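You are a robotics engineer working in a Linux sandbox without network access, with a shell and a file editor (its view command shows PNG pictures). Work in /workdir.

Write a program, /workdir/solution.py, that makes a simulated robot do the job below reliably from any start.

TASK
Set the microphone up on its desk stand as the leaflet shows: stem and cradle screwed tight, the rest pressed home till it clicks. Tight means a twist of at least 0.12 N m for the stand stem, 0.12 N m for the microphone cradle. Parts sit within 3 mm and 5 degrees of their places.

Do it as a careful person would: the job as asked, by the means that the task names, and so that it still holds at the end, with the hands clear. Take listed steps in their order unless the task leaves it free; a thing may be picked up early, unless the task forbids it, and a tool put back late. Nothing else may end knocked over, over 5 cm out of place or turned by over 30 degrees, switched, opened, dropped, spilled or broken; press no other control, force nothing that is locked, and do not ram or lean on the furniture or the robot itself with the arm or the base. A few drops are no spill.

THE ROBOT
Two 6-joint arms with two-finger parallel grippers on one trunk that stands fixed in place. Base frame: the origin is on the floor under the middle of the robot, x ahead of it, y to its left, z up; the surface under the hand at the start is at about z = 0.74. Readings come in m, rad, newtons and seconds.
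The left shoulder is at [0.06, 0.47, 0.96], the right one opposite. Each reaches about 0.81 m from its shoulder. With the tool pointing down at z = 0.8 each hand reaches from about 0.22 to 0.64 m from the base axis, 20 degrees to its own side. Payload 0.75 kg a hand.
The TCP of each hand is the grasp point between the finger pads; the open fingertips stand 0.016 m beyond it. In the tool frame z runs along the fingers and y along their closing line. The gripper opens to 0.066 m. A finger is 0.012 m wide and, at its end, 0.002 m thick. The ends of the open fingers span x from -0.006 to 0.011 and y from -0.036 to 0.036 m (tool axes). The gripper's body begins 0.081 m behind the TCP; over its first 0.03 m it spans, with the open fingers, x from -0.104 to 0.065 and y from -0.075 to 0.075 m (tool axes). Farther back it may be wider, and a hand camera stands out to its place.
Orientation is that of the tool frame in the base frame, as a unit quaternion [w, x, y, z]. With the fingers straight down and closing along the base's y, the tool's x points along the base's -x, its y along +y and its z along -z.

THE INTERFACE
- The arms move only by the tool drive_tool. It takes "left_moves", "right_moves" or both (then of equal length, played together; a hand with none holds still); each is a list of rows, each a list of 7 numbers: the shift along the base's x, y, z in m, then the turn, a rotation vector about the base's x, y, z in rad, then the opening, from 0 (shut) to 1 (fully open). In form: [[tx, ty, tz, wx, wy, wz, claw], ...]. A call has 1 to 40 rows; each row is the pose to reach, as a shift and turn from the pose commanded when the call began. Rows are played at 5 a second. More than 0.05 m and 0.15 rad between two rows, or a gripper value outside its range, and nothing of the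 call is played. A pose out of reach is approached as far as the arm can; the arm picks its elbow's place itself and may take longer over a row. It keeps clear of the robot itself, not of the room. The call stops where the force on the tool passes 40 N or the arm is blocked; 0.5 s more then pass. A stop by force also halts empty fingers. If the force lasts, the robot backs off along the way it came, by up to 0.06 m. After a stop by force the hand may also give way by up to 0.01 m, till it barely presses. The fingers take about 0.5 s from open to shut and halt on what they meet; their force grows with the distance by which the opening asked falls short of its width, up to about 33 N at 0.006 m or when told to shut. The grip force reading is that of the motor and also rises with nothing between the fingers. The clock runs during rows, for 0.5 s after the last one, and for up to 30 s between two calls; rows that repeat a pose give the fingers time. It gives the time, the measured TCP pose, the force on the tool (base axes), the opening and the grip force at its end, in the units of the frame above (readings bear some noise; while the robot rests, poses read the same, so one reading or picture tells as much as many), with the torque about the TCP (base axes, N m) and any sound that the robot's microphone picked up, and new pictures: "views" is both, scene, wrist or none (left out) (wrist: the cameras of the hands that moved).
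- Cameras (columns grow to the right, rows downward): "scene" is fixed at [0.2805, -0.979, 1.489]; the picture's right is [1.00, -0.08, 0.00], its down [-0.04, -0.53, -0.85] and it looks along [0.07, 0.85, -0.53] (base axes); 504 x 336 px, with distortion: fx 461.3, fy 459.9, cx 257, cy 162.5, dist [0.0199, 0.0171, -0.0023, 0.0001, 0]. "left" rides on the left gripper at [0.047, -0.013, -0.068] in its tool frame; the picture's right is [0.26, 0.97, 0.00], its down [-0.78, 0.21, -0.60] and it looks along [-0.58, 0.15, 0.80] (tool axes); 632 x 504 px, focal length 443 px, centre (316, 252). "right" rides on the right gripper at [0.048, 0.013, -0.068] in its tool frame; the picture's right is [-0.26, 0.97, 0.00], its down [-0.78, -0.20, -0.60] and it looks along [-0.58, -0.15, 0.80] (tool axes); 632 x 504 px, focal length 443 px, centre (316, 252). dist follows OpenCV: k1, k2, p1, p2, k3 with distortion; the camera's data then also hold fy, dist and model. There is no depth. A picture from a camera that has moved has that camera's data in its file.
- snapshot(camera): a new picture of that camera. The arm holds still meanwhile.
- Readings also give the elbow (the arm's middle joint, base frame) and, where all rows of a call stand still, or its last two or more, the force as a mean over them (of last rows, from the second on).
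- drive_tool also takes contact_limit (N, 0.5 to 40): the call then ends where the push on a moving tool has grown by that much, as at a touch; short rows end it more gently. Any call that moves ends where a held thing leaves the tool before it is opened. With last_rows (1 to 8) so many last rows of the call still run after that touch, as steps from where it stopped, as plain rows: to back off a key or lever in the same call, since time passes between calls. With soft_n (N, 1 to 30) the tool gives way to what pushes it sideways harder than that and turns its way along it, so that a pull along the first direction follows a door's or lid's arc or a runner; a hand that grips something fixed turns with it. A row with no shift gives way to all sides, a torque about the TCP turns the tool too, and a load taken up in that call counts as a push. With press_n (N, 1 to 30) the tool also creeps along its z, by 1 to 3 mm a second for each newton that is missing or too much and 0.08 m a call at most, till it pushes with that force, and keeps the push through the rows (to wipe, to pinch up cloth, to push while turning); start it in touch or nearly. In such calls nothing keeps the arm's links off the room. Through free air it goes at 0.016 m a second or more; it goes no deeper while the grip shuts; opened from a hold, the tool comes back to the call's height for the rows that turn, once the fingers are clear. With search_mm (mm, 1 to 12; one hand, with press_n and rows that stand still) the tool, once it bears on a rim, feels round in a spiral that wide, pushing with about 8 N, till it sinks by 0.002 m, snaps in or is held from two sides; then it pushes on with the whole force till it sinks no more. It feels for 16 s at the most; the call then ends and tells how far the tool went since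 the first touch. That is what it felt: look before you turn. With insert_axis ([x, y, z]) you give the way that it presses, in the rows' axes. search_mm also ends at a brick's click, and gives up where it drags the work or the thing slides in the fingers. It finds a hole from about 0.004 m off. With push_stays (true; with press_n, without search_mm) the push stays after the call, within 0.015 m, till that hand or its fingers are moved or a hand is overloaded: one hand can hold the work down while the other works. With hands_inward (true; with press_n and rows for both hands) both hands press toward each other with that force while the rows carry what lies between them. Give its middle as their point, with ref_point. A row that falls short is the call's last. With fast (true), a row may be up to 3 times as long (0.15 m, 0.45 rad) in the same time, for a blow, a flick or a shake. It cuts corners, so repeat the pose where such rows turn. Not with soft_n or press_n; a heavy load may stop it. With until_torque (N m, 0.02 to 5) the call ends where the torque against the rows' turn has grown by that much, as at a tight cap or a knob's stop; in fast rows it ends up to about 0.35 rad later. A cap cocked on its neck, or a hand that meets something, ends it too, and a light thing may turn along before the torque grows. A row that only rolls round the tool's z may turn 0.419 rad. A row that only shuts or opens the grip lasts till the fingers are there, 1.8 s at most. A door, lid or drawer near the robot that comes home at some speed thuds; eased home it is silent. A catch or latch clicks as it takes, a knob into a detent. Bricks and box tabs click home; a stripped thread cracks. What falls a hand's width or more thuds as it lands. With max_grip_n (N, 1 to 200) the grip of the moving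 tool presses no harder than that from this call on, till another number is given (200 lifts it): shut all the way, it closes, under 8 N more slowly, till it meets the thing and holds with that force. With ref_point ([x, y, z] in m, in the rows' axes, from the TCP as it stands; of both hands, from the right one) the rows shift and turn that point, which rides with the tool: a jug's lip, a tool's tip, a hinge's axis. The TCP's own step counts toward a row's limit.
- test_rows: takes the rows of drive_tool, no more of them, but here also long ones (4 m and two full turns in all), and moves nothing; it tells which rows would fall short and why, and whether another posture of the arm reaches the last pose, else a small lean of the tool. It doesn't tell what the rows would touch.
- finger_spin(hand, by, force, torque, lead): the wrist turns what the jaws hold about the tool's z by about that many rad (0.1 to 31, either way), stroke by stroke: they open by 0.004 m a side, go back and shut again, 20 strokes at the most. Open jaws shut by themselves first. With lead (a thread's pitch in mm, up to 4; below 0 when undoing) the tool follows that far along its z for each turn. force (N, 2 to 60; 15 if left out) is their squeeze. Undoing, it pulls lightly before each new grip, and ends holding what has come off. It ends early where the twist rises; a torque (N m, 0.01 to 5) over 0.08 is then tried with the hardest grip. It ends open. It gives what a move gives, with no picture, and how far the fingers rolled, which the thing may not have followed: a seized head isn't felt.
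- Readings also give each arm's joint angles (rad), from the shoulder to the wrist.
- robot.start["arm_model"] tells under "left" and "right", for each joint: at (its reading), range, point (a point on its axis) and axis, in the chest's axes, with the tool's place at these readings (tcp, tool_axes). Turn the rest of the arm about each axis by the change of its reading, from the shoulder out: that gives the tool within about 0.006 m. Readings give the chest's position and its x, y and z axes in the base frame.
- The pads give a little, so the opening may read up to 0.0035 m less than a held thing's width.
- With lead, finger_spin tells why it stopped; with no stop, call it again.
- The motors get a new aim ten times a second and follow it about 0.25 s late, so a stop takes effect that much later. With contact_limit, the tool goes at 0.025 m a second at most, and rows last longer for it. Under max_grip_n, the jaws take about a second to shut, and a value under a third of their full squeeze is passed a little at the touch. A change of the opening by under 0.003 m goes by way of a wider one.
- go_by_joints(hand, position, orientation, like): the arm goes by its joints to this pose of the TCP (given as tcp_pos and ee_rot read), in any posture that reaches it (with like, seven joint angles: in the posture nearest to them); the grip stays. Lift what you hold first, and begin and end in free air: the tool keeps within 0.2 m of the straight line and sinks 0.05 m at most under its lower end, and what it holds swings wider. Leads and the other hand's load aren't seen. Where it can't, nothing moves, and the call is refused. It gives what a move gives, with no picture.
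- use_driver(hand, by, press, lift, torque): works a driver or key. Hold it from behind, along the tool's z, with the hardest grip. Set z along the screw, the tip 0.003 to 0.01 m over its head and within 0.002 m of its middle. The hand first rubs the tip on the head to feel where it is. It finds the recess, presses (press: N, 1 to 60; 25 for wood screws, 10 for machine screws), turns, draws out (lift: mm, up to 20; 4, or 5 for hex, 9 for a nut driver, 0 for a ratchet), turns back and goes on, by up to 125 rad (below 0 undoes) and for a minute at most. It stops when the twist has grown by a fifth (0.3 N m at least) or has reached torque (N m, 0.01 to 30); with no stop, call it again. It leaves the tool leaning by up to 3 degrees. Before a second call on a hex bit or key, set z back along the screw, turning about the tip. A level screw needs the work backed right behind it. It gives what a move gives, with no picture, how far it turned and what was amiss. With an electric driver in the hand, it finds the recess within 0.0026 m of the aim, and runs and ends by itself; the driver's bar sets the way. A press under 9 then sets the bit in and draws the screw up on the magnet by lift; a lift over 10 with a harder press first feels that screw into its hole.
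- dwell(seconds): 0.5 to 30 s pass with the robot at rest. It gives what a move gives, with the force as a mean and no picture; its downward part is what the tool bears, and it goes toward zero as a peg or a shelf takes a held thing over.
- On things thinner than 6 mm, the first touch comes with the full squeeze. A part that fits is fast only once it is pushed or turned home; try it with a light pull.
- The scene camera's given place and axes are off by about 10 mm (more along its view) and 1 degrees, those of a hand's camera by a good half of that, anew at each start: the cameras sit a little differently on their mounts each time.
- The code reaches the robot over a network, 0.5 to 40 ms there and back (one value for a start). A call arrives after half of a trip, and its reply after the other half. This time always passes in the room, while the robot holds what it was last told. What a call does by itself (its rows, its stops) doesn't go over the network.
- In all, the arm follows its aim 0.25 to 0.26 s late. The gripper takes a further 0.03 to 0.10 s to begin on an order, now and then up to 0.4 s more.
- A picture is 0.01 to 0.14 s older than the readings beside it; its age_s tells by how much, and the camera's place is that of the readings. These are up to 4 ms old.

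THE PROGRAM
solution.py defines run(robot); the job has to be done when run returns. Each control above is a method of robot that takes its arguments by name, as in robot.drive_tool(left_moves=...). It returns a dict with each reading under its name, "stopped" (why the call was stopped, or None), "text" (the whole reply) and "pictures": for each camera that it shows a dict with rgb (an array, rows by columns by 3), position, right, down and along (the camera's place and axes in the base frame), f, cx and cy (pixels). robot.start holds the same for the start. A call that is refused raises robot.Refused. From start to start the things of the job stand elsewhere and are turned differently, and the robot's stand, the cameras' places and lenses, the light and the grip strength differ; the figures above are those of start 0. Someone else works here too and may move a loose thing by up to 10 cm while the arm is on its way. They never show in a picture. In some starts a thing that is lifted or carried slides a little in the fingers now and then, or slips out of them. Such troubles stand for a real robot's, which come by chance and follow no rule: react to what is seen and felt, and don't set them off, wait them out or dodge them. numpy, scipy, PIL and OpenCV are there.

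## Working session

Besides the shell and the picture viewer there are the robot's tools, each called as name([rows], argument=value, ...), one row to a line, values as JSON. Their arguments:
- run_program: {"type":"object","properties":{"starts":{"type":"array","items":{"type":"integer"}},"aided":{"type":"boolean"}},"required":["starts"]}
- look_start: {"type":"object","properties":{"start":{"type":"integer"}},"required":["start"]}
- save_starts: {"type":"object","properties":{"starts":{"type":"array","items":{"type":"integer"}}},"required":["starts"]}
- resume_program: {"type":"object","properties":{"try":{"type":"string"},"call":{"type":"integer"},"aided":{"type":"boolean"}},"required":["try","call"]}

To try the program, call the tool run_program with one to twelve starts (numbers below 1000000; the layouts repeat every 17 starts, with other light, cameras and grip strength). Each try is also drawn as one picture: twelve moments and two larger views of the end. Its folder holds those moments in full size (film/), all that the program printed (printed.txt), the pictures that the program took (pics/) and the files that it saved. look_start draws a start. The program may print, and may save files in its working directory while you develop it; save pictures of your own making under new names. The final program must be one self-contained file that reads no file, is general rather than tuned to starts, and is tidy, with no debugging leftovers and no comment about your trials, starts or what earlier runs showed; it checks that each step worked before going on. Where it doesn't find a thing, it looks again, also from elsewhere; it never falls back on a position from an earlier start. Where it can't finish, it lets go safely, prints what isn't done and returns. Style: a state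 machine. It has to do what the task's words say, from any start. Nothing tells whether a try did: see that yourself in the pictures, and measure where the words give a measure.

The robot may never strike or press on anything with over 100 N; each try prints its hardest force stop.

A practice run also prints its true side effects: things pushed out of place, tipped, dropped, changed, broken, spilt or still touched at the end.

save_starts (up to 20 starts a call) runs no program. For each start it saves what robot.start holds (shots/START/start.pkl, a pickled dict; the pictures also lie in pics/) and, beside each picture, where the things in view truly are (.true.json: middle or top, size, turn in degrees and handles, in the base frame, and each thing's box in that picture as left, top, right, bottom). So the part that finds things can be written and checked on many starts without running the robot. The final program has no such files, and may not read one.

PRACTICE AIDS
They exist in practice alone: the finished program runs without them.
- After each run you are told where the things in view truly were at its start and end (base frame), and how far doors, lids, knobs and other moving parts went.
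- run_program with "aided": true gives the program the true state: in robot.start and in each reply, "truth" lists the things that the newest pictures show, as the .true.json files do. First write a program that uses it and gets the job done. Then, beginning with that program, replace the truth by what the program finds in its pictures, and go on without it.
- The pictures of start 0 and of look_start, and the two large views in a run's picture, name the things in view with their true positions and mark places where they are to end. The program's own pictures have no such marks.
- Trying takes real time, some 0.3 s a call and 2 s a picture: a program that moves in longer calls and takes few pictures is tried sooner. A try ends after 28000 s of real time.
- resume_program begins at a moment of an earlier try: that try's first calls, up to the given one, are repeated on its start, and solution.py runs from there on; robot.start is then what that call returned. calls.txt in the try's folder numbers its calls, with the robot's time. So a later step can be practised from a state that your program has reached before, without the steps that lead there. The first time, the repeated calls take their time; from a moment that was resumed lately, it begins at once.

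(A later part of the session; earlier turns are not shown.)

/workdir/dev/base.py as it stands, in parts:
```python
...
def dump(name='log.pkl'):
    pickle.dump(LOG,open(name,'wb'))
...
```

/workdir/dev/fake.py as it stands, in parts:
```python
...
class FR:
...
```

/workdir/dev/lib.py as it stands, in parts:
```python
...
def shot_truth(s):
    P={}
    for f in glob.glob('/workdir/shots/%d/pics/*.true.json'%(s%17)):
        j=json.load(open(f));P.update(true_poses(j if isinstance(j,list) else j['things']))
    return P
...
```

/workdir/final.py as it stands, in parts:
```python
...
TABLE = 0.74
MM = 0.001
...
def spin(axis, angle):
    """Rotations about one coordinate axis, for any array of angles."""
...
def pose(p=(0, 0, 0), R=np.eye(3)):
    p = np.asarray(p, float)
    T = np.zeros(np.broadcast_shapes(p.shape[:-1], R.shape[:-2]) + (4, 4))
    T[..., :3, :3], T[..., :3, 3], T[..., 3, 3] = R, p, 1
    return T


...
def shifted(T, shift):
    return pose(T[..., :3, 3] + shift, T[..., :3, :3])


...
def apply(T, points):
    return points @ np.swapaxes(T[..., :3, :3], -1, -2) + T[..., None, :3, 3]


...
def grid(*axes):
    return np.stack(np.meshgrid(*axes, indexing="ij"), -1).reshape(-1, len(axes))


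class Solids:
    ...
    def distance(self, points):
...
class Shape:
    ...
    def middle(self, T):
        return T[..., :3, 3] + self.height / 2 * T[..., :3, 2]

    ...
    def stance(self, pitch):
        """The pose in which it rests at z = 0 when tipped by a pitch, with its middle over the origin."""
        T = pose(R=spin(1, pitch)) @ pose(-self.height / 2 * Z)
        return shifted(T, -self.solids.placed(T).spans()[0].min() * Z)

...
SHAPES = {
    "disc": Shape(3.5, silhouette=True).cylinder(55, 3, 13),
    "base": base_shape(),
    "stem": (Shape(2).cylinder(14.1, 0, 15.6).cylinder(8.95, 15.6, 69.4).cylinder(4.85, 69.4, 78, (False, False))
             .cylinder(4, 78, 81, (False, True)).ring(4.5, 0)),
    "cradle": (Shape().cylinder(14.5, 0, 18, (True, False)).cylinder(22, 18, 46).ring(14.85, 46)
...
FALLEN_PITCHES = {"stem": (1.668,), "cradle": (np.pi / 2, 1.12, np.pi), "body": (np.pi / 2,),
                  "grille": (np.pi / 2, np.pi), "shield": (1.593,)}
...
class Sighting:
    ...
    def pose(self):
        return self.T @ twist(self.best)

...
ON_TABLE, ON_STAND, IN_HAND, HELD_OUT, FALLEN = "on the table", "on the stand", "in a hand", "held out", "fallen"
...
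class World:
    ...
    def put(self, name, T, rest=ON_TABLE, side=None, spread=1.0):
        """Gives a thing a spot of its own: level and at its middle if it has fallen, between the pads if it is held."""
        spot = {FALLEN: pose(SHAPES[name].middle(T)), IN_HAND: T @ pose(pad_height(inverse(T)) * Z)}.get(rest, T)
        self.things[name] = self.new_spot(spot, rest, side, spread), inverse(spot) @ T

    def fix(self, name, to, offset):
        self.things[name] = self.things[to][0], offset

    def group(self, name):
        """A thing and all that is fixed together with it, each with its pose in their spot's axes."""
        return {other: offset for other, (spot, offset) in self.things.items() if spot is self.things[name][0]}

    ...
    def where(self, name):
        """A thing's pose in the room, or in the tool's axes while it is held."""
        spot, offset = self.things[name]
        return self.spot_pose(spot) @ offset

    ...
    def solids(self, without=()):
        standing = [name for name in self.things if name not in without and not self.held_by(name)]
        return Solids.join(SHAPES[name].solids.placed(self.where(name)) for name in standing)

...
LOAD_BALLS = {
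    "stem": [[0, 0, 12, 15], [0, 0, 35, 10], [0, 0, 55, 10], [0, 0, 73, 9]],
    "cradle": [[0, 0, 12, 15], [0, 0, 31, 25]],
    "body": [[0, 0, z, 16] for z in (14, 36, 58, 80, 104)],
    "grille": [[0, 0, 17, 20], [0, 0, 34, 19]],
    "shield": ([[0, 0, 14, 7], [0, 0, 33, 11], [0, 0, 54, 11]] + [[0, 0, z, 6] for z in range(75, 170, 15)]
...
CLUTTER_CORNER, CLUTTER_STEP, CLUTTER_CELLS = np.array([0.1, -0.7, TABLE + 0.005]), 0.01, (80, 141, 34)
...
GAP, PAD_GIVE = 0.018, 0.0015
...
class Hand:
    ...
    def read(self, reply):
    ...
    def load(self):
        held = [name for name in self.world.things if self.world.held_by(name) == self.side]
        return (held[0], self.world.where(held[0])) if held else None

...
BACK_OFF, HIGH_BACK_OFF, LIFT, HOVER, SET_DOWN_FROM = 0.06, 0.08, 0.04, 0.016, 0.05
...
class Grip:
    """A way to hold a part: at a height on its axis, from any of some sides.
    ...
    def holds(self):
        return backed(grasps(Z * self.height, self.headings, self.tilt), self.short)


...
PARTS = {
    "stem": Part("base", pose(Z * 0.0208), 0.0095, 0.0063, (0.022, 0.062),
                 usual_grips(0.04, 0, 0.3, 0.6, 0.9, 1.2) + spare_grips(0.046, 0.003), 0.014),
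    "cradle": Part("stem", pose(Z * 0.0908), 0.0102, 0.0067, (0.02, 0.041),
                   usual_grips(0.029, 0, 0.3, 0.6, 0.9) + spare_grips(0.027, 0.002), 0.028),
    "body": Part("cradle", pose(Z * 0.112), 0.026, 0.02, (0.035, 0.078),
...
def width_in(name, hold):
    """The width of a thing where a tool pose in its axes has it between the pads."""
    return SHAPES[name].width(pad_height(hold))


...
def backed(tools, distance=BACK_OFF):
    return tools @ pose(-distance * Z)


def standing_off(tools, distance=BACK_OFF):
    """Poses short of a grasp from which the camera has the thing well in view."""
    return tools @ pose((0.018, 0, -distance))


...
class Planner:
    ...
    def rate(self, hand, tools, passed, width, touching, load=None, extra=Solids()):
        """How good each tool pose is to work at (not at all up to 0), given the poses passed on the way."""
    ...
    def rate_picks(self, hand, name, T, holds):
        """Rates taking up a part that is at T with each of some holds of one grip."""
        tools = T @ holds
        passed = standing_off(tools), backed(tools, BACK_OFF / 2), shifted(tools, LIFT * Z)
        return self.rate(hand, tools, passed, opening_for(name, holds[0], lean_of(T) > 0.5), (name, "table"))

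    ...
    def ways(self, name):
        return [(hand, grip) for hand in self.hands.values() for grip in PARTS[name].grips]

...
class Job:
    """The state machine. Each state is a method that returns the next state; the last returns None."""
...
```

run_program(starts=[1,5,8], aided=true)

```text
start 1: the program ran to its end; ended at 1002 s after 613 calls; force stops 0; side effects: none; picture: runs/056_start1/film.png
truly, at the start (base frame, m): stand stem middle [0.409, 0.164, 0.78], turned 84.0 degrees; microphone cradle middle [0.286, 0.028, 0.763], turned 50.0 degrees; microphone body middle [0.293, -0.108, 0.799], turned 72.0 degrees; mesh grille middle [0.527, 0.168, 0.766], turned 5.0 degrees; pop shield middle [0.578, 0.093, 0.869], turned -68.0 degrees; new valve middle [0.45, 0.32, 0.791], turned -90.0 degrees; stand base middle [0.44, 0.022, 0.758], turned -90.0 degrees; valve holder middle [0.45, 0.32, 0.751], turned -90.0 degrees; shield holder middle [0.578, 0.093, 0.752], turned -68.0 degrees; preamp gain knob middle [0.413, 0.431, 0.764], turned to -140.0 degrees (shut -140.0, open 140.0); milky valve middle [0.456, 0.469, 0.828], turned -90.0 degrees; valve guard middle [0.456, 0.495, 0.859], turned -90.0 degrees; cassette album middle [0.435, -0.335, 0.774], turned -22.0 degrees; valve middle [0.456, 0.521, 0.828], turned -90.0 degrees; thumb nut middle [0.456, 0.563, 0.892], turned -90.0 degrees
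truly, at the end (base frame, m): stand stem middle [0.436, 0.036, 0.801], turned 109.0 degrees; microphone cradle middle [0.436, 0.036, 0.854], turned 70.0 degrees; microphone body middle [0.436, 0.036, 0.91], turned 106.0 degrees; mesh grille middle [0.436, 0.036, 0.962], turned -87.0 degrees; pop shield middle [0.439, -0.024, 0.882], turned -85.0 degrees; thumb nut middle [0.456, 0.427, 0.892], turned -90.0 degrees; thumb nut middle [0.456, 0.563, 0.892], turned -90.0 degrees; valve guard middle [0.456, 0.495, 0.859], turned -90.0 degrees; milky valve middle [0.456, 0.469, 0.828], turned -90.0 degrees; valve middle [0.456, 0.521, 0.828], turned -90.0 degrees; brown mailer left outer wall middle [0.265, -0.454, 0.741], turned to -0.0 degrees (shut 90.0, open 0.0); brown mailer left wall top middle [0.265, -0.413, 0.741], turned to 0.0 degrees (shut 90.0, open 0.0); preamp gain knob middle [0.413, 0.431, 0.764], turned to -140.0 degrees (shut -140.0, open 140.0); brown mailer left back ear middle [0.358, -0.47, 0.741], turned to 0.0 degrees (shut 90.0, open 0.0); brown mailer left inner wall middle [0.265, -0.373, 0.741], turned to 0.0 degrees (shut 90.0, open 0.0); brown mailer back wall middle [0.359, -0.58, 0.741], turned to -0.0 degrees (shut 90.0, open 0.0)
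truly, parts that move: preamp gain knob turns from -140 (shut) to 140 (open) degrees: -140 at the start, -140 to -140 on the way, -140 at the end; brown mailer left lid wing turns from 90 (shut) to 0 (open) degrees: 0 at the start, 0 to 0 on the way, 0 at the end; brown mailer left back ear turns from 90 (shut) to 0 (open) degrees: 0 at the start, 0 to 0 on the way, 0 at the end; brown mailer lid turns from 90 (shut) to 0 (open) degrees: -0 at the start, -0 to -0 on the way, -0 at the end; brown mailer tuck flap turns from 90 (shut) to 0 (open) degrees: -0 at the start, -0 to -0 on the way, -0 at the end; brown mailer back wall turns from 90 (shut) to 0 (open) degrees: -0 at the start, -0 to -0 on the way, -0 at the end; brown mailer left outer wall turns from 90 (shut) to 0 (open) degrees: -0 at the start, -0 to -0 on the way, -0 at the end; brown mailer left inner wall turns from 90 (shut) to 0 (open) degrees: 0 at the start, 0 to 0 on the way, 0 at the end
Trouble: the stem has slipped out
Trouble: the body has slid in the fingers
Trouble: the grille has slid in the fingers
The microphone is set up.
613 calls, cpu 145, 514 MB ['done', 'done', 'done', 'done', 'done']

start 5: the program ran to its end; ended at 1205 s after 712 calls; force stops 0; side effects: none; picture: runs/056_start5/film.png
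truly, at the start (base frame, m): stand stem middle [0.496, -0.011, 0.78], turned -37.0 degrees; microphone cradle middle [0.575, -0.226, 0.763], turned 5.0 degrees; microphone body middle [0.328, -0.008, 0.799], turned -114.0 degrees; mesh grille middle [0.3, -0.227, 0.766], turned 59.0 degrees; pop shield middle [0.579, -0.045, 0.869], turned -56.0 degrees; thumb nut middle [0.456, 0.277, 0.892], turned -90.0 degrees; new valve middle [0.45, 0.17, 0.791], turned -90.0 degrees; valve holder middle [0.45, 0.17, 0.751], turned -90.0 degrees; cassette album middle [0.435, -0.485, 0.774], turned -22.0 degrees; stand base middle [0.44, -0.128, 0.758], turned -90.0 degrees; valve guard middle [0.456, 0.345, 0.859], turned -90.0 degrees; milky valve middle [0.456, 0.319, 0.828], turned -90.0 degrees; preamp gain knob middle [0.413, 0.281, 0.764], turned to -140.0 degrees (shut -140.0, open 140.0); valve middle [0.456, 0.371, 0.828], turned -90.0 degrees; shield holder middle [0.579, -0.045, 0.752], turned -56.0 degrees; valve preamp middle [0.48, 0.345, 0.817], turned -90.0 degrees
truly, at the end (base frame, m): stand stem middle [0.432, -0.129, 0.801], turned 114.0 degrees; microphone cradle middle [0.432, -0.129, 0.854], turned 18.0 degrees; microphone body middle [0.432, -0.129, 0.91], turned 165.0 degrees; mesh grille middle [0.432, -0.129, 0.962], turned -30.0 degrees; pop shield middle [0.432, -0.189, 0.882], turned -90.0 degrees; thumb nut middle [0.456, 0.413, 0.892], turned -90.0 degrees; valve guard middle [0.456, 0.345, 0.859], turned -90.0 degrees; thumb nut middle [0.456, 0.277, 0.892], turned -90.0 degrees; milky valve middle [0.456, 0.319, 0.828], turned -90.0 degrees; cassette album middle [0.435, -0.485, 0.774], turned -22.0 degrees; scrap tray middle [0.47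, 0.525, 0.754], turned -88.0 degrees; valve preamp middle [0.48, 0.345, 0.817], turned -90.0 degrees; brown mailer left lid wing middle [0.451, -0.625, 0.741], turned to 0.0 degrees (shut 90.0, open 0.0)
truly, parts that move: preamp gain knob turns from -140 (shut) to 140 (open) degrees: -140 at the start, -140 to -140 on the way, -140 at the end; brown mailer left inner wall turns from 90 (shut) to 0 (open) degrees: 0 at the start, 0 to 0 on the way, 0 at the end; brown mailer left lid wing turns from 90 (shut) to 0 (open) degrees: 0 at the start, 0 to 0 on the way, 0 at the end; brown mailer left wall top turns from 90 (shut) to 0 (open) degrees: 0 at the start, 0 to 0 on the way, 0 at the end; brown mailer left outer wall turns from 90 (shut) to 0 (open) degrees: -0 at the start, -0 to -0 on the way, -0 at the end; brown mailer left front ear turns from 90 (shut) to 0 (open) degrees: -0 at the start, -0 to -0 on the way, -0 at the end; brown mailer left back ear turns from 90 (shut) to 0 (open) degrees: 0 at the start, 0 to 0 on the way, 0 at the end
Trouble: the stem is not where it was
Trouble: the stem is not where it was
Trouble: the stem is not where it was
Trouble: the stem is not where it was
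Trouble: the stem has slipped out
Trouble: the body has slid in the fingers
Trouble: the grille is not where it was
Trouble: the grille has slid in the fingers
The microphone is set up.
712 calls, cpu 151, 511 MB ['done', 'done', 'done', 'done', 'done']

start 8: the program ran to its end; ended at 593 s after 267 calls; force stops 0; side effects: none; picture: runs/056_start8/film.png
truly, at the start (base frame, m): stand stem middle [0.443, -0.104, 0.78], turned 54.0 degrees; microphone cradle middle [0.339, 0.019, 0.763], turned 153.0 degrees; microphone body middle [0.423, 0.128, 0.799], turned -54.0 degrees; mesh grille middle [0.543, 0.016, 0.766], turned 132.0 degrees; pop shield middle [0.574, 0.101, 0.869], turned -39.0 degrees; new valve middle [0.45, 0.32, 0.791], turned -90.0 degrees; stand base middle [0.44, 0.022, 0.758], turned -90.0 degrees; thumb nut middle [0.456, 0.427, 0.892], turned -90.0 degrees; valve holder middle [0.45, 0.32, 0.751], turned -90.0 degrees; shield holder middle [0.574, 0.101, 0.752], turned -39.0 degrees; preamp gain knob middle [0.413, 0.431, 0.764], turned to -140.0 degrees (shut -140.0, open 140.0); milky valve middle [0.456, 0.469, 0.828], turned -90.0 degrees; valve guard middle [0.456, 0.495, 0.859], turned -90.0 degrees; cassette album middle [0.435, -0.335, 0.774], turned -22.0 degrees
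truly, at the end (base frame, m): stand stem middle [0.387, 0.08, 0.752], turned 152.0 degrees; microphone cradle middle [0.336, 0.012, 0.763], turned 153.0 degrees; microphone body middle [0.423, 0.128, 0.799], turned -54.0 degrees; mesh grille middle [0.543, 0.016, 0.766], turned 132.0 degrees; pop shield middle [0.574, 0.101, 0.869], turned -39.0 degrees; thumb nut middle [0.456, 0.427, 0.892], turned -90.0 degrees; thumb nut middle [0.456, 0.563, 0.892], turned -90.0 degrees; valve guard middle [0.456, 0.495, 0.859], turned -90.0 degrees; milky valve middle [0.456, 0.469, 0.828], turned -90.0 degrees; brown mailer left back ear middle [0.358, -0.47, 0.741], turned to 0.0 degrees (shut 90.0, open 0.0); brown mailer left inner wall middle [0.265, -0.373, 0.741], turned to 0.0 degrees (shut 90.0, open 0.0); brown mailer back wall middle [0.359, -0.58, 0.741], turned to -0.0 degrees (shut 90.0, open 0.0); cassette album middle [0.435, -0.335, 0.774], turned -22.0 degrees; new valve middle [0.45, 0.32, 0.791], turned -90.0 degrees; valve preamp middle [0.48, 0.495, 0.817], turned -90.0 degrees; brown mailer left lid wing middle [0.451, -0.475, 0.741], turned to 0.0 degrees (shut 90.0, open 0.0)
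truly, parts that move: preamp gain knob turns from -140 (shut) to 140 (open) degrees: -140 at the start, -140 to -140 on the way, -140 at the end; brown mailer left lid wing turns from 90 (shut) to 0 (open) degrees: 0 at the start, 0 to 0 on the way, 0 at the end; brown mailer left back ear turns from 90 (shut) to 0 (open) degrees: 0 at the start, 0 to 0 on the way, 0 at the end; brown mailer lid turns from 90 (shut) to 0 (open) degrees: -0 at the start, -0 to -0 on the way, -0 at the end; brown mailer back wall turns from 90 (shut) to 0 (open) degrees: -0 at the start, -0 to -0 on the way, -0 at the end; brown mailer left outer wall turns from 90 (shut) to 0 (open) degrees: -0 at the start, -0 to -0 on the way, -0 at the end; brown mailer left wall top turns from 90 (shut) to 0 (open) degrees: 0 at the start, 0 to 0 on the way, 0 at the end; brown mailer left inner wall turns from 90 (shut) to 0 (open) degrees: 0 at the start, 0 to 0 on the way, 0 at the end
Trouble: the stem is not where it was
Trouble: the stem has slid in the fingers
Trouble: the stem is not where it was
Trouble: no hand can take up the stem
Trouble: no hand can take up the stem
Trouble: no hand can take up the stem
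Trouble: no hand can take up the stem
Trouble: no hand can take up the stem
Trouble: no hand can take up the stem
Trouble: no hand can take up the stem
Trouble: no hand can take up the stem
Trouble: no hand can take up the stem
Not done: the stem is not put on; the cradle is not put on; the body is not put on; the grille is not put on; the shield is not put on.
267 calls, cpu 165, 582 MB ['not put on', 'not put on', 'not put on', 'not put on', 'not put on']
```

```bash
cd /workdir; for r in 8 5 1; do echo "#### $r"; awk '/SLIDE stem/{f=1} /screw stem/{f=0} f' runs/056_start$r/log.txt | grep -v 'shows stem . 0.[23]' | cut -c1-210 | head -52; done
```

```text
#### 8
  SLIDE stem 0.034
     grip w0.0168
== 46 t102 carry stem right
  v21 c49 r base q0.60/58 d[-0.2 -0.4  0.1][ 0.   0.  -0.1] stem None off[47.7 15.5 40.5] l7.5 T[0.447, -0.03, 0.814] 42
  TROUBLE the stem is not where it was
== 49 t105 recover stem right
     grip w0.0168
== 53 t111 carry stem right
  v22 c57 r base q0.74/57 d[ 0.5 -0.2 -0. ][0. 0. 0.] stem q0.22/131 d[  3.4  -0.5 -39.2][-1.5 -1.5  0. ] off[-20.  -37.1 -11.4] l2.5 T[0.39, 0.038, 0.8] 36
  v23 c60 r stem q0.28/122 d[-3.2 -2.9 -0.1][-0.1  0.   0. ] base None off[ 3.2 -3.4 22.9] l0.3 T[0.428, 0.016, 0.833] 35
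== 60 t119 enter stem right
  TROUBLE the stem has slid in the fingers
== 60 t119 recover stem right
     grip w0.0168
== 64 t125 carry stem right
== 64 t125 put_down stem right
     follow F0.2 Fz -1.6 off[-34.9 -83.9  30.5]
     follow F2.2 Fz 1.7 off[-32.3 -83.7  25.5]
     follow F0.2 Fz 1.4 off[-35.2 -81.6  25. ]
     follow F2.2 Fz -0.1 off[-30.8 -83.6  17.9]
     follow F0.2 Fz 0.5 off[-35.7 -82.6  16.4]
     follow F0.2 Fz 2.6 off[-35.2 -83.7  14.3]
     follow F0.2 Fz 1.6 off[-35.9 -83.2  13.7]
     follow F2.2 Fz 3.6 off[-35.3 -83.   12. ]
     follow F0.2 Fz -0.1 off[-36.3 -83.4  11.1]
     follow F2.2 Fz 5.1 off[-36.1 -83.6  10.9]
== 82 t154 pick stem right
  v26 c85 r stem None
  TROUBLE the stem is not where it was
== 85 t157 recover stem right
== 89 t164 find stem right
  shows stem 3 0.4 [0.369 0.015 0.753] 94.0
  shows stem 3 0.44 [0.369 0.038 0.754] 94.0
  shows stem 3 0.43 [0.369 0.038 0.754] 94.0
== 102 t196 pick stem right
  TROUBLE no hand can take up the stem
== 102 t196 recover stem right
== 106 t207 find stem right
  shows stem 3 0.46 [0.369 0.039 0.755] 96.0
  shows stem 3 0.45 [0.368 0.038 0.755] 95.0
  shows stem 3 0.45 [0.368 0.038 0.755] 95.0
  shows stem 3 0.46 [0.368 0.038 0.755] 95.0
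== 121 t244 pick stem right
  TROUBLE no hand can take up the stem
== 121 t244 recover stem right
== 125 t254 find stem right
  shows stem 3 0.45 [0.368 0.038 0.756] 96.0
  shows stem 3 0.43 [0.369 0.038 0.755] 95.0
== 138 t285 pick stem right
  TROUBLE no hand can take up the stem
== 138 t285 recover stem right
== 142 t296 find stem right
#### 5
  SLIDE stem 0.037
     grip w0.0169
== 49 t110 carry stem right
  v21 c53 r base q0.71/45 d[-0.4 -0.2  0.1][0. 0. 0.] stem None off[ 15.1 -50.9  28.1] l21.5 T[0.396, -0.108, 0.794] 39
  TROUBLE the stem is not where it was
== 53 t114 recover stem right
     grip w0.0170
== 57 t120 carry stem right
  v22 c61 r base q0.72/47 d[ 0.  -0.4 -0.1][0. 0. 0.] stem None off[44.  24.3 33.3] l22.0 T[0.47, -0.137, 0.799] 38
  TROUBLE the stem is not where it was
== 61 t125 recover stem right
     grip w0.0169
== 65 t131 carry stem right
  v23 c69 r base q0.74/45 d[0.2 0.3 0. ][0. 0. 0.] stem None off[ -7.4 -48.7  24.6] l22.0 T[0.403, -0.086, 0.792] 42
  TROUBLE the stem is not where it was
== 69 t136 recover stem right
     grip w0.0169
== 73 t142 put_down stem right
     follow F0.2 Fz 2.3 off[-88.3  -8.6  26.5]
     follow F0.2 Fz 1.1 off[-87.3  -7.2  22.3]
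     follow F0.2 Fz 2.1 off[-87.2  -8.   18.4]
     follow F0.2 Fz 1.3 off[-86.7  -7.7  14. ]
     follow F0.2 Fz 1.7 off[-87.4  -7.6   9.6]
     follow F0.2 Fz 2.9 off[-87.4  -8.3   5.9]
     follow F0.2 Fz 1.4 off[-86.6  -9.1   1.2]
     follow F0.2 Fz 2.5 off[-87.7  -7.8  -1.2]
     follow F0.2 Fz 2.4 off[-86.9  -8.3  -3.8]
     follow F0.2 Fz 2.8 off[-86.8  -8.4  -6.7]
     follow F0.2 Fz 4.8 off[-86.1  -8.2  -9.9]
     follow F0.2 Fz 3.5 off[-87.7  -6.6 -11.1]
     follow F0.2 Fz 3.0 off[-86.7  -7.  -13.9]
     follow F0.2 Fz 3.5 off[-87.1  -7.7 -16.8]
     follow F0.2 Fz 4.2 off[-87.4  -7.  -18.2]
     follow F0.2 Fz 4.0 off[-87.5  -7.2 -20. ]
     follow F0.2 Fz 3.4 off[-87.4  -7.2 -21.1]
     follow F0.2 Fz 3.4 off[-87.5  -7.1 -22.3]
     follow F0.2 Fz 3.2 off[-87.3  -7.  -23.5]
     follow F0.2 Fz 3.4 off[-87.4  -7.  -23.9]
     follow F2.2 Fz 1.1 off[-83.9  -9.4 -30. ]
     follow F0.2 Fz 2.9 off[-86.6  -7.5 -33. ]
     follow F0.2 Fz 3.8 off[-87.2  -6.8 -34.2]
     follow F0.2 Fz 3.7 off[-86.9  -7.  -35.7]
     follow F0.2 Fz 3.9 off[-86.8  -7.4 -37.6]
== 106 t187 pick stem right
  v26 c109 r stem None
  TROUBLE the stem is not where it was
== 109 t192 recover stem right
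== 113 t198 find stem right
  shows stem 3 0.44 [0.463 0.029 0.755] 95.0
  shows stem 3 0.43 [0.463 0.029 0.755] 95.0
  shows stem 3 0.44 [0.463 0.029 0.755] 95.0
  shows stem 3 0.41 [0.463 0.029 0.755] 95.0
#### 1
  SLIDE stem 0.037
     grip w0.0000
== 48 t104 carry stem left
== 48 t104 put_down stem left
  TROUBLE the stem has slipped out
== 50 t116 recover stem left
     grip w0.0000
== 55 t123 find stem left
  shows stem 3 0.52 [0.411 0.17  0.74 ] 0.0
== 63 t136 pick stem left
  v25 c67 l stem q0.43/185 d[-0.5 -0.7  0.2][0. 0. 0.]
  shows stem 1 0.43 [0.411 0.169 0.74 ] 0.0
  v26 c70 l stem q0.39/182 d[-0.2 -0.1 -0. ][ 0.  -0.1  0. ]
     grip w0.0169
  v27 c74 l stem q0.44/164 d[0.3 0.4 0.1][-0.1 -0.1  0. ]
== 74 t158 carry stem left
  v28 c78 l base q0.74/45 d[ 0.3 -0.5  0.2][0. 0. 0.] stem q0.50/165 d[ 0.1 -0.1 -2.4][0. 0. 0.] off[ 25.3 -37.5  11.2] l3.6 T[0.404, 0.003, 0.812] 4
  v29 c81 l stem q0.50/165 d[ 0.  0. -0.][0. 0. 0.] base q0.72/70 d[-0.2 -0.1 -0.1][0.  0.  0.1] off[ 0.1  0.8 25.8] l0.4 T[0.44, 0.03, 0.827] 0
== 81 t168 enter stem left
  v30 c84 l stem q0.52/165 d[-0.  0.  0.][0. 0. 0.] base q0.71/53 d[-0.  -0.   0.1][0. 0. 0.] off[ 0.3  0.4 13.4] l0.2 T[0.44, 0.03, 0.815] 0
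     follow F0.2 Fz 0.7 off[-0.8  0.2  8.8]
     follow F0.2 Fz 2.0 off[-0.1  0.4  5.6]
     follow F0.2 Fz 8.2 off[-0.   0.5  5.3]
     follow F2.2 Fz 11.3 off[-0.   0.5  5.3]
     follow F4.2 Fz 15.0 off[0.2 0.8 5.3]
  v31 c90 l stem q0.50/164 d[-0.1  0.  -0. ][0.1 0.2 0. ] base q0.72/43 d[ 0.1  0.  -0.3][0.1 0.  0.2] off[0.1 0.7 5.6] l0.1 T[0.44, 0.03, 0.807] 0
== 90 t178 start_thread stem left
     follow F4 Fz 7.3 off[-0.3  0.8  5.4]
```

View /workdir/runs/056_start8/film.png

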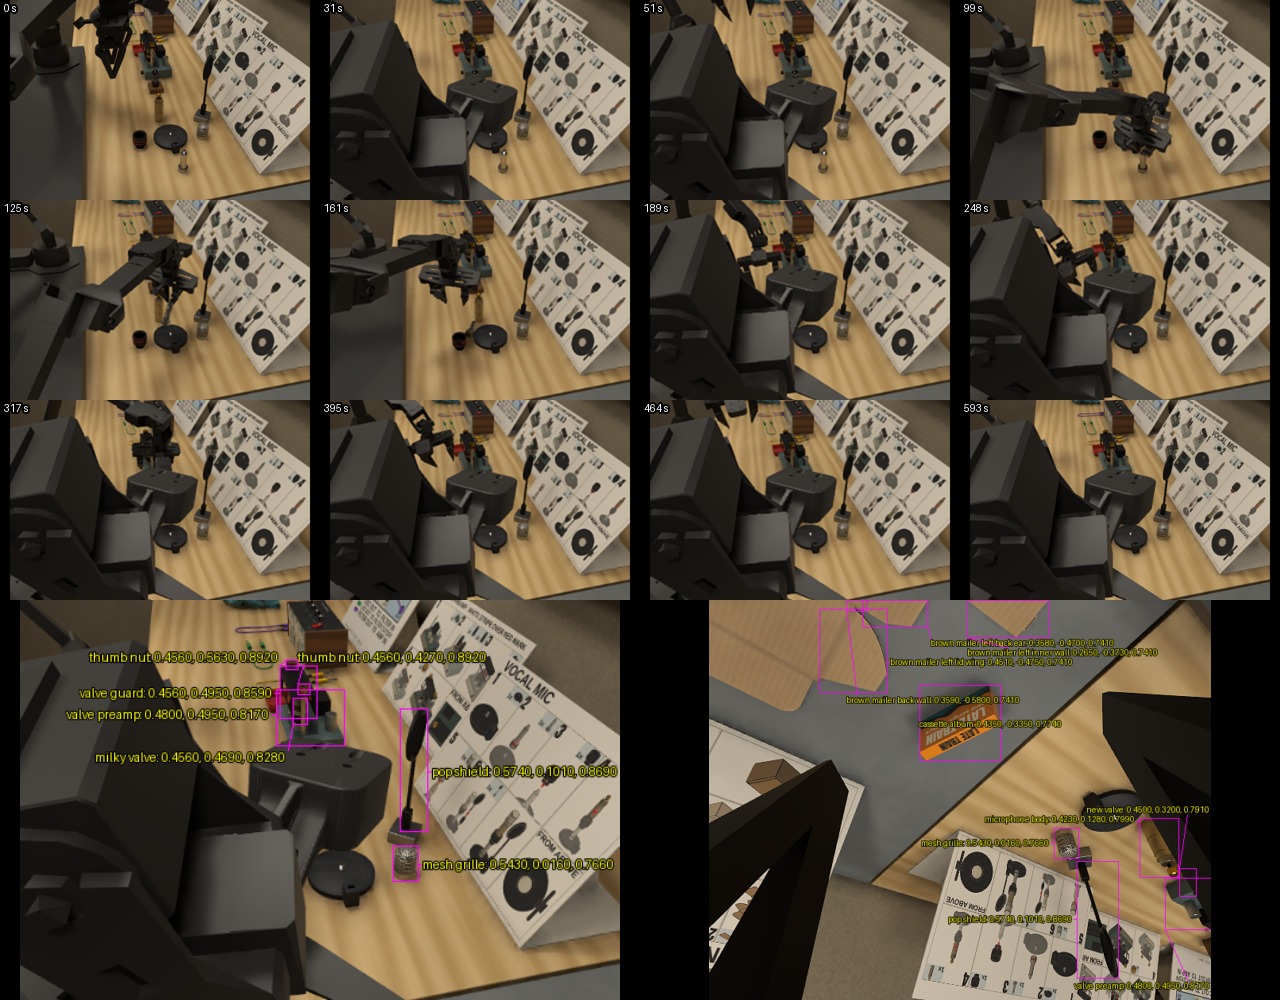

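```bash
cd /workdir; cat dev/fall.py; cat dev/fake.py | head -90; cat src/40_picture.py | sed -n 95,191p
```

```text
__name__='x';exec(open('/workdir/dev/fake.py').read())
def hook(job,n,rng,notes):
    w=job.world;done=job.__dict__.setdefault('fell',set())
    if n=='pick' and job.name not in done:
        name=job.name;done.add(name);p=w.where(name)[:3,3];del w.things[name];sh=SHAPES[name]
        for _ in range(300):
            pitch=rng.choice(FALLEN_PITCHES[name]);a=rng.uniform(0,7)
            T=pose(p+rng.uniform(.03,.12)*np.array([np.cos(a),np.sin(a),0]),spin(2,rng.uniform(0,7)))@sh.stance(pitch)
            b=np.array(LOAD_BALLS[name])*MM;c=apply(T,b[:,:3])
            if (w.solids().distance(c)>b[:,3]).all() and c[:,0].min()>.22 and c[:,0].max()<.68: break
        w.put(name,T,FALLEN);notes.append('|%s %.1f %s'%(name,pitch,T[:2,3].round(2)))
for seed in eval(sys.argv[2]):
    for L in eval(sys.argv[1]): dry(L,seed,hook,len(sys.argv)>3)
# kinematic dry run of the state machine: fake.py layouts [seed] ; seed>0 moves things
exec(open('/workdir/dev/lib.py').read())
exec(open('/workdir/src/80_job.py').read())
V0,D0=thaw('/workdir/runs/036_start11')
import traceback
class FR:
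    class Refused(Exception): pass
    start=pickle.load(open('/workdir/shots/0/start.pkl','rb'))
def room_free(d,r): return d[0]<.22-r and d[1]<.37-r and d[1]>-.24+r and np.hypot(d[0]-.01,d[1]-.29)>.04+r
def dry(layout,seed=0,hook=None,verbose=False):
    job=Job(FR());w=job.world;room=job.room;P=shot_truth(layout);rng=np.random.default_rng(seed*100+layout);notes=[];stat=dict(rows=0,minfree=1,where='')
    for n in('base','holder','stem','cradle','body','grille'): w.put(n,P[n])
    w.fix('shield','holder',pose())
    if seed:
        for n in rng.choice(['base','holder','stem','cradle','body','grille'],2,replace=False):
            for _ in range(100):
                a=rng.uniform(0,7);T=shifted(w.where(n),rng.uniform(.04,.1)*np.array([np.cos(a),np.sin(a),0]))
                if w.solids(w.group(n)).distance(T[None,:3,3]+.01*Z)[0]>(.09 if n=='base' else .05) and room_free(T[:3,3]-P['base'][:3,3],.07 if n=='base' else .03) and .26<T[0,3]<(.52 if n=='base' else .64): w.renew(n,T);notes.append('moved %s %s'%(n,T[:2,3].round(2)));break
    c=CLUTTER_CORNER+CLUTTER_STEP*grid(*map(np.arange,CLUTTER_CELLS));b=P['base'][:3,3];d=c-b;taken=(((c[:,0]>b[0]+.23)|((d[:,1]>.37)&(abs(d[:,0]-.04)<.08))|((d[:,1]<-.24)&(d[:,2]<(-.22-d[:,1])*1.5)))&(c[:,2]<TABLE+.18)|(np.hypot(d[:,0]-.01,d[:,1]-.29)<.028)&(d[:,2]<.11)).reshape(CLUTTER_CELLS)
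    room.clutter=(ndimage.distance_transform_edt(~taken)-ndimage.distance_transform_edt(taken))*CLUTTER_STEP
    turned_={'a':0}
    def patch(h):
        def follow(Q,push=0,hold=0,**k):
            Q=np.array(Q);assert np.isfinite(Q).all()
            if not within_range(Q).all(): notes.append('RANGE %s %s %s'%(stat['state'],job.name,Q[~within_range(Q)][0].round(2)))
            t=[job.name,'base','table']+([job.part.partner,'holder'] if job.name else [])
            free=room.clearance(h.side,Q[within_range(Q)],h.width,h.load,t,room.other_arm(h.side) if stat['state']!='hand_over' else Solids())
            if len(free) and free.min()<stat['minfree']: stat['minfree']=free.min();stat['where']='%s %s %s'%(stat['state'],job.name,[f.name for f in traceback.extract_stack()[-4:-1]])
            h.q=Q[-1];stat['rows']+=len(Q)+hold+2.5
            if h.load and stat['state']=='press' and job.off_seat()[2,3]<.001:
                h.clicked=True;h.q=h.joints(job.aim(0))
            return dict(stopped=None)
        def grip(x):
            h.claw=min(1,x/FULL_OPENING);stat['rows']+=5
            n='base' if stat['state']=='draw_base_near' else job.name;h.width=x or (h.width if h.load else width_in(n,inverse(w.where(n))@h.tool)-.001)
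            return dict(stopped=None)
        def roll(a,step,hold=0,**k):
            h.q=h.q+np.eye(6)[5]*a;stat['rows']+=abs(a)/step+hold+2.5;h.twist=.3
            if k:
                turned_['a']+=a
                if turned_['a']>24:
                    turned_['a']=0;h.q=h.q-np.eye(6)[5]*a/2;w.put(job.name,job.seat(),ON_STAND);return dict(stopped='torque')
            return dict(stopped=None)
        h.follow,h.grip,h.roll,h.view=follow,grip,roll,lambda:w.views[0]
    for h in job.hands.values(): patch(h)
    job.scout.fit=w.refit=lambda *a:None;w.observe=lambda *a:None;w.shows=lambda *a:1;job.scout.survey=lambda:None
    for n in 'survey find draw_base_near pick hand_over carry enter start_thread screw press check recover finish put_down give_up'.split():
        if hasattr(job,n):
            def g(n=n,f=getattr(job,n)):
                stat['state']=n
                if verbose: print(n,job.name,job.hand and job.hand.side,file=sys.stderr)
                if n in('draw_base_near','hand_over','put_down','give_up'): notes.append(n+' '+str(job.name))
                if n=='recover': notes.append('TROUBLE %s: %s'%(job.name,OUT.getvalue().strip().split('Trouble:')[-1]))
                if n=='screw': notes.append('stroke %s'%((s:=job.planner.stroke(job.name)) and '%s %.1f'%(s[0].side[0],s[2]-s[1])))
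                if hook: hook(job,n,rng,notes)
                try: return f()
                except Trouble: raise
                except Exception: traceback.print_exc();raise
            setattr(job,n,g)
    import io,contextlib;t=time.time();OUT=io.StringIO()
    with contextlib.redirect_stdout(OUT): job.run()
    print(layout,seed,'OK' if set(job.stage.values())=={CHECKED} else 'FAIL','%.0fs cpu %.0fs'%(stat['rows']/5,time.time()-t),'free %.0f at %s'%(stat['minfree']*1e3,stat['where']),'; '.join(dict.fromkeys(notes)),flush=True)
    return job
if __name__=='__main__':
    for seed in eval(sys.argv[2]) if len(sys.argv)>2 else [0]:
        for L in eval(sys.argv[1]): dry(L,seed,verbose=len(sys.argv)>3)

        def sample(image):
            return sum(cv2.remap(image, (across + k * sideways).astype(np.float32), None, cv2.INTER_LINEAR,
                                 borderMode=cv2.BORDER_REPLICATE) for k in (-1, 0, 1)) / 3

        def slope(profile):
            return np.linalg.norm(profile[:, 3:-1] - profile[:, 1:-3], axis=2) / 1.73

        linear, mesh = sample(self.smooth()), kinds == MESH
        if mesh.any():
            linear[mesh] = sample(self.smooth(min(10, round(2 * MM * self.focal / distance))))[mesh]
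        profile, kinds = linear ** (1 / GAMMA), np.where(mesh, STEP, kinds)[:, None]
        light = profile.mean(2)
        signal = np.choose(kinds, [slope(profile), np.minimum(light[:, 4:], light[:, :-4]) - light[:, 2:-2],
                                   cv2.GaussianBlur(profile[..., 0] - profile[..., 1], (7, 1), 1.5)[:, 2:-2] / 2])
        contrast = (signal > 2.5) * signal / (light[:, 2:-2] + 30)
        signal = np.where(kinds == STEP, slope(linear), signal)
        before, here, after = signal[:, :-2], signal[:, 1:-1], signal[:, 2:]
        clear = ((here >= before) & (here > after)) * (contrast / (contrast + 0.08))[:, 1:-1]
        steps = steps[3:-3]
        best = np.arange(len(pixels)), (clear * np.exp(-(steps / reach) ** 2)).argmax(1)
        curve = np.minimum(before[best] - 2 * here[best] + after[best], -1e-6)
        return steps[best[1]] + np.clip((before[best] - after[best]) / (2 * curve), -0.5, 0.5), clear[best]

    def edge_pixels(self, T, points, tangents):
        """Where a shape's edge points show when it stands at T before the camera, and their normals."""
        near = apply(T, points)
        pixels = self.project(near)
        along = self.project(apply(T, points + tangents * MM)) - pixels
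        usable = (near[:, 2] > 0.025) & (np.linalg.norm(along, axis=1) * near[:, 2] / self.focal > 0.25 * MM)
        return pixels, unit(along)[:, ::-1] * [-1, 1], usable

    def finger_outline(self, camera_on_tool):
        """The fingers' outline as points and directions in the tool's axes."""
        edges = []
        for sign in (-1, 1):
            corners = finger_corners(self.width, sign, -0.034)
            pixels = self.project(apply(inverse(camera_on_tool), corners)).astype(np.float32)
            hull = cv2.convexHull(pixels, returnPoints=False).ravel()
            edges += [along_line(corners[a], corners[b], 1.2 * MM)
                      for a, b in zip(hull, np.roll(hull, 1)) if min(a, b) < 4]
        points, tangents = (np.vstack(x) for x in zip(*edges))
        return points, tangents, np.full(len(points), STEP)

    def measure(self, T, points, tangents, kinds, reach, loose, home=np.zeros(6)):
        """Fits edge points of a shape that is expected at T before the camera.

        Returns a Sighting, or None if too little is in the picture. The pose may be about as far as
        loose from T @ twist(home).
        """
        pixels, normals, usable = self.edge_pixels(T, points, tangents)
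        usable &= ((pixels > 4) & (pixels < self.size - 5)).all(1)
        if usable.sum() < 12:
            return None
        points, pixels, normals = points[usable], pixels[usable], normals[usable]
        near = apply(T, points)
        offset, clear = self.find_edges(pixels, normals, kinds[usable], reach, near[:, 2].mean())
        slope = np.c_[normals, -(normals * near[:, :2]).sum(1) / near[:, 2]] * self.focal / near[:, 2:]
        slope = slope @ T[:3, :3]
        J = np.c_[slope, np.cross(points, slope)]
        change = np.zeros(6)
        for scale in np.array([0.6, 0.4, 0.3, 0.25, 0.25]) * max(reach, 4):
            weight = clear / (1 + ((offset - J @ change) / scale) ** 2) ** 2
            H, b = J.T @ (J * weight[:, None]) * 0.5, J.T @ (weight * offset) * 0.5
            change = np.linalg.solve(H + np.diag(loose ** -2.0), b + home / loose ** 2)
        damping = np.linalg.inv(np.eye(6) + H * SHAPE_ERROR ** 2)
        return Sighting(T, damping @ H, damping @ b, change, weight.mean(), len(points))


SHAPE_ERROR = np.array([0.15 * MM] * 3 + [0.003] * 3)
BY_CHANCE = 0.1


@dataclass
class Sighting:
    """What one picture says about a pose before the camera: the cost d'Hd - 2b'd of T @ twist(d)."""
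    T: np.ndarray
    H: np.ndarray
    b: np.ndarray
    best: np.ndarray
    quality: float
    count: int
    misfit: float = 0.0

    @property
    def pose(self):
        return self.T @ twist(self.best)

    @property
    def support(self):
        """How many more of the edge points were found than by chance."""
        return self.count * (self.quality - BY_CHANCE)

    def surprise(self, expected, loose):
        """The squared number of standard deviations from a pose that is known to within loose."""
        off = self.best - untwist(inverse(self.T) @ expected)
        return off @ self.H @ np.linalg.solve(np.eye(6) + loose[:, None] ** 2 * self.H, off)
```

```bash
cd /workdir; cat > dev/fall2.py <<'EOF'
__name__='x';exec(open('/workdir/dev/fake.py').read())
import collections
C=collections.Counter()
def setup(layout,upto):
    job=Job(FR());w=job.world;room=job.room;P=shot_truth(layout)
    for n in('base','holder','stem','cradle','body','grille'): w.put(n,P[n])
    w.fix('shield','holder',pose())
    for n in list(PARTS)[:upto]: w.fix(n,'base',PARTS[n].seat)
    c=CLUTTER_CORNER+CLUTTER_STEP*grid(*map(np.arange,CLUTTER_CELLS));b=P['base'][:3,3];d=c-b;taken=(((c[:,0]>b[0]+.23)|((d[:,1]>.37)&(abs(d[:,0]-.04)<.08))|((d[:,1]<-.24)&(d[:,2]<(-.22-d[:,1])*1.5)))&(c[:,2]<TABLE+.18)|(np.hypot(d[:,0]-.01,d[:,1]-.29)<.028)&(d[:,2]<.11)).reshape(CLUTTER_CELLS)
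    room.clutter=(ndimage.distance_transform_edt(~taken)-ndimage.distance_transform_edt(taken))*CLUTTER_STEP
    return job
def can(job,name): return any(job.planner.rate_picks(h,name,job.world.where(name),g.holds()).max()>0 for h,g in job.planner.ways(name))
if len(sys.argv)>1:
  for L in eval(sys.argv[1]):
    for k,name in enumerate(list(PARTS)[:4]):
        job=setup(L,k);w=job.world;rng=np.random.default_rng(L*10+k);p=w.where(name)[:3,3];sh=SHAPES[name]
        for rep in range(int(sys.argv[2])):
            w.things.pop(name,None)
            for _ in range(300):
                pitch=rng.choice(FALLEN_PITCHES[name]);a=rng.uniform(0,7);q=p+rng.uniform(0,.7)*(w.where('base')[:3,3]-p)
                T=pose(q+rng.uniform(.0,.12)*np.array([np.cos(a),np.sin(a),0]),spin(2,rng.uniform(0,7)))@sh.stance(pitch)
                b=np.array(LOAD_BALLS[name])*MM;c=apply(T,b[:,:3])
                if (w.solids().distance(c)>b[:,3]-.002).all() and c[:,0].min()>.22 and c[:,0].max()<.68: break
            w.put(name,T,FALLEN);C[name,'n']+=1
            if can(job,name): continue
            known=dict(w.things);why=[]
            for o in ('cradle','body','grille','holder','base'):
                if o!=name and (o=='base' or o not in w.group('base')):
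                    for g in w.group(o): del w.things[g]
                    if can(job,name): why.append(o)
                    w.things=dict(known)
            C[name,'no']+=1;C[name,'loose' if set(why)-{'base','holder'} else 'base' if 'base' in why else 'holder' if why else 'other']+=1
            print(L,name,round(pitch,1),sh.middle(T)[:2].round(3),round(np.degrees(np.arctan2(T[1,2],T[0,2]))),why,flush=True)
  print(sorted(C.items()))
EOF
export OMP_NUM_THREADS=1 OPENBLAS_NUM_THREADS=1; time (python dev/fall2.py 'range(0,17,2)' 10 > o1.txt & python dev/fall2.py 'range(1,17,2)' 10 > o2.txt; wait); cat o1.txt o2.txt
```

```text
0 stem 1.7 [0.43  0.122] 21 ['holder']
0 cradle 3.1 [ 0.37  -0.022] -165 ['body', 'base']
0 cradle 1.6 [ 0.393 -0.2  ] 25 []
0 grille 1.6 [0.534 0.056] 36 ['holder', 'base']
0 grille 1.6 [0.626 0.074] 68 []
2 stem 1.7 [0.574 0.06 ] 108 ['holder']
2 stem 1.7 [0.629 0.139] 36 ['holder']
2 stem 1.7 [0.641 0.083] 99 ['holder']
2 grille 1.6 [ 0.399 -0.148] -143 []
6 stem 1.7 [0.611 0.095] 38 ['holder']
6 stem 1.7 [0.496 0.111] 34 ['holder']
6 cradle 1.6 [ 0.658 -0.033] 21 []
6 cradle 1.1 [0.595 0.003] -156 ['holder', 'base']
6 body 1.6 [ 0.605 -0.038] 176 ['base']
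6 body 1.6 [0.556 0.017] -39 ['holder', 'base']
8 stem 1.7 [ 0.464 -0.043] 32 ['base']
8 grille 3.1 [0.625 0.047] 17 ['holder']
10 stem 1.7 [0.601 0.055] 5 ['holder']
10 body 1.6 [ 0.458 -0.159] 22 ['base']
10 body 1.6 [ 0.345 -0.081] 113 ['grille']
12 cradle 1.6 [ 0.602 -0.   ] 131 ['body', 'holder', 'base']
12 body 1.6 [0.548 0.055] 30 ['holder', 'base']
12 body 1.6 [0.443 0.106] -27 ['holder', 'base']
12 body 1.6 [0.559 0.104] -150 ['holder', 'base']
12 body 1.6 [0.51  0.083] 107 ['holder', 'base']
14 stem 1.7 [0.478 0.209] 142 ['holder']
14 body 1.6 [0.599 0.026] 7 []
14 body 1.6 [ 0.643 -0.025] -104 []
14 body 1.6 [ 0.565 -0.01 ] 116 ['base']
14 grille 1.6 [0.577 0.076] -180 ['base']
14 grille 1.6 [ 0.501 -0.018] 8 ['base']
16 body 1.6 [ 0.636 -0.021] -34 []
16 grille 3.1 [0.476 0.128] -156 ['holder']
16 grille 1.6 [0.446 0.239] 28 []
16 grille 1.6 [0.518 0.033] -122 ['holder', 'base']
[(('body', 'base'), 8), (('body', 'loose'), 1), (('body', 'n'), 90), (('body', 'no'), 12), (('body', 'other'), 3), (('cradle', 'base'), 1), (('cradle', 'loose'), 2), (('cradle', 'n'), 90), (('cradle', 'no'), 5), (('cradle', 'other'), 2), (('grille', 'base'), 4), (('grille', 'holder'), 2), (('grille', 'n'), 90), (('grille', 'no'), 9), (('grille', 'other'), 3), (('stem', 'base'), 1), (('stem', 'holder'), 8), (('stem', 'n'), 90), (('stem', 'no'), 9)]
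1 stem 1.7 [0.505 0.184] 60 ['grille']
1 stem 1.7 [0.508 0.148] -41 ['grille']
3 cradle 1.6 [ 0.372 -0.138] -128 ['body']
7 body 1.6 [0.423 0.055] -140 ['holder', 'base']
9 stem 1.7 [0.498 0.036] 25 ['holder']
9 body 1.6 [ 0.5   -0.214] 29 ['base']
11 stem 1.7 [ 0.364 -0.05 ] 61 ['base']
11 grille 1.6 [0.544 0.005] 18 ['holder', 'base']
11 grille 1.6 [0.562 0.002] -163 ['holder', 'base']
11 grille 1.6 [ 0.535 -0.019] -168 ['holder', 'base']
11 grille 3.1 [ 0.503 -0.03 ] -79 ['holder', 'base']
13 stem 1.7 [ 0.461 -0.218] -168 []
13 body 1.6 [0.557 0.034] -6 ['holder', 'base']
13 body 1.6 [ 0.586 -0.003] -29 ['base']
13 body 1.6 [0.557 0.018] 132 ['holder', 'base']
13 grille 3.1 [0.469 0.125] 156 ['holder', 'base']
15 cradle 1.1 [ 0.643 -0.024] 55 []
[(('body', 'base'), 5), (('body', 'n'), 80), (('body', 'no'), 5), (('cradle', 'loose'), 1), (('cradle', 'n'), 80), (('cradle', 'no'), 2), (('cradle', 'other'), 1), (('grille', 'base'), 5), (('grille', 'n'), 80), (('grille', 'no'), 5), (('stem', 'base'), 1), (('stem', 'holder'), 1), (('stem', 'loose'), 2), (('stem', 'n'), 80), (('stem', 'no'), 5), (('stem', 'other'), 1)]
real	0m19.838s
user	0m33.206s
sys	0m0.739s
```

```bash
cd /workdir; cat > dev/fall3.py <<'EOF'
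import sys
A=sys.argv;sys.argv=A[:1]
exec(open('/workdir/dev/fall2.py').read())
H=dict(stem=(.028,.06),cradle=(.02,.036),body=(.02,.04,.076),grille=(.014,.034));S=dict(stem=.003,cradle=.002,body=.002,grille=.002);H0=dict(stem=.046,cradle=.027,body=.06,grille=.026)
def grips(name,hs,tilts): return [Grip(h,s*t,0,72,S[name]) for h in hs for t in tilts for s in(1,-1)]
T0=(0.9, 1.05, 1.25, 1.4, 1.57, 1.75, 1.9, 2.1, 2.3);T1=(.45,.6,.75,2.45,2.6)
def can2(job,name,G,gap=GAP):
    T=job.world.where(name)
    for h in job.hands.values():
        for g in G:
            holds=g.holds();tools=T@holds
            if job.planner.rate(h,tools,(standing_off(tools), backed(tools, BACK_OFF / 2), shifted(tools, LIFT * Z)),min(.066,width_in(name,holds[0])+gap),(name,'table')).max()>0: return True
    return False
for L in eval(A[1]):
    for k,name in enumerate(list(PARTS)[:4]):
        job=setup(L,k);w=job.world;rng=np.random.default_rng(L*10+k);p=w.where(name)[:3,3];sh=SHAPES[name]
        for rep in range(10):
            w.things.pop(name,None)
            for _ in range(300):
                pitch=rng.choice(FALLEN_PITCHES[name]);a=rng.uniform(0,7);q=p+rng.uniform(0,.7)*(w.where('base')[:3,3]-p)
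                T=pose(q+rng.uniform(.0,.12)*np.array([np.cos(a),np.sin(a),0]),spin(2,rng.uniform(0,7)))@sh.stance(pitch)
                b=np.array(LOAD_BALLS[name])*MM;c=apply(T,b[:,:3])
                if (w.solids().distance(c)>b[:,3]-.002).all() and c[:,0].min()>.22 and c[:,0].max()<.68: break
            w.put(name,T,FALLEN)
            if can(job,name): continue
            r=dict(no=1,h=can2(job,name,grips(name,H[name],T0)),t=can2(job,name,grips(name,[H0[name]],T1)),gap=can2(job,name,grips(name,[H0[name]],T0),.01),ht=can2(job,name,grips(name,H[name]+(H0[name],),T0+T1)),all=can2(job,name,grips(name,H[name]+(H0[name],),T0+T1),.01))
            for a in r: C[name,a]+=r[a]
import pickle;pickle.dump(C,open(A[2],'wb'))
EOF
export OMP_NUM_THREADS=1 OPENBLAS_NUM_THREADS=1; time (python dev/fall3.py 'range(0,17,2)' /tmp/a.pkl & python dev/fall3.py 'range(1,17,2)' /tmp/b.pkl; wait); python -c "
import pickle
C=pickle.load(open('/tmp/a.pkl','rb'))+pickle.load(open('/tmp/b.pkl','rb'))
for n in 'stem cradle body grille'.split(): print(n,{a:C[n,a] for a in 'no h t gap ht all'.split()})"
```

```text
stem {'no': 14, 'h': 6, 't': 0, 'gap': 4, 'ht': 6, 'all': 9}
cradle {'no': 7, 'h': 3, 't': 2, 'gap': 0, 'ht': 4, 'all': 5}
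body {'no': 17, 'h': 7, 't': 0, 'gap': 3, 'ht': 7, 'all': 10}
grille {'no': 14, 'h': 5, 't': 1, 'gap': 3, 'ht': 5, 'all': 8}
real	0m35.595s
user	0m58.665s
sys	0m0.618s
```

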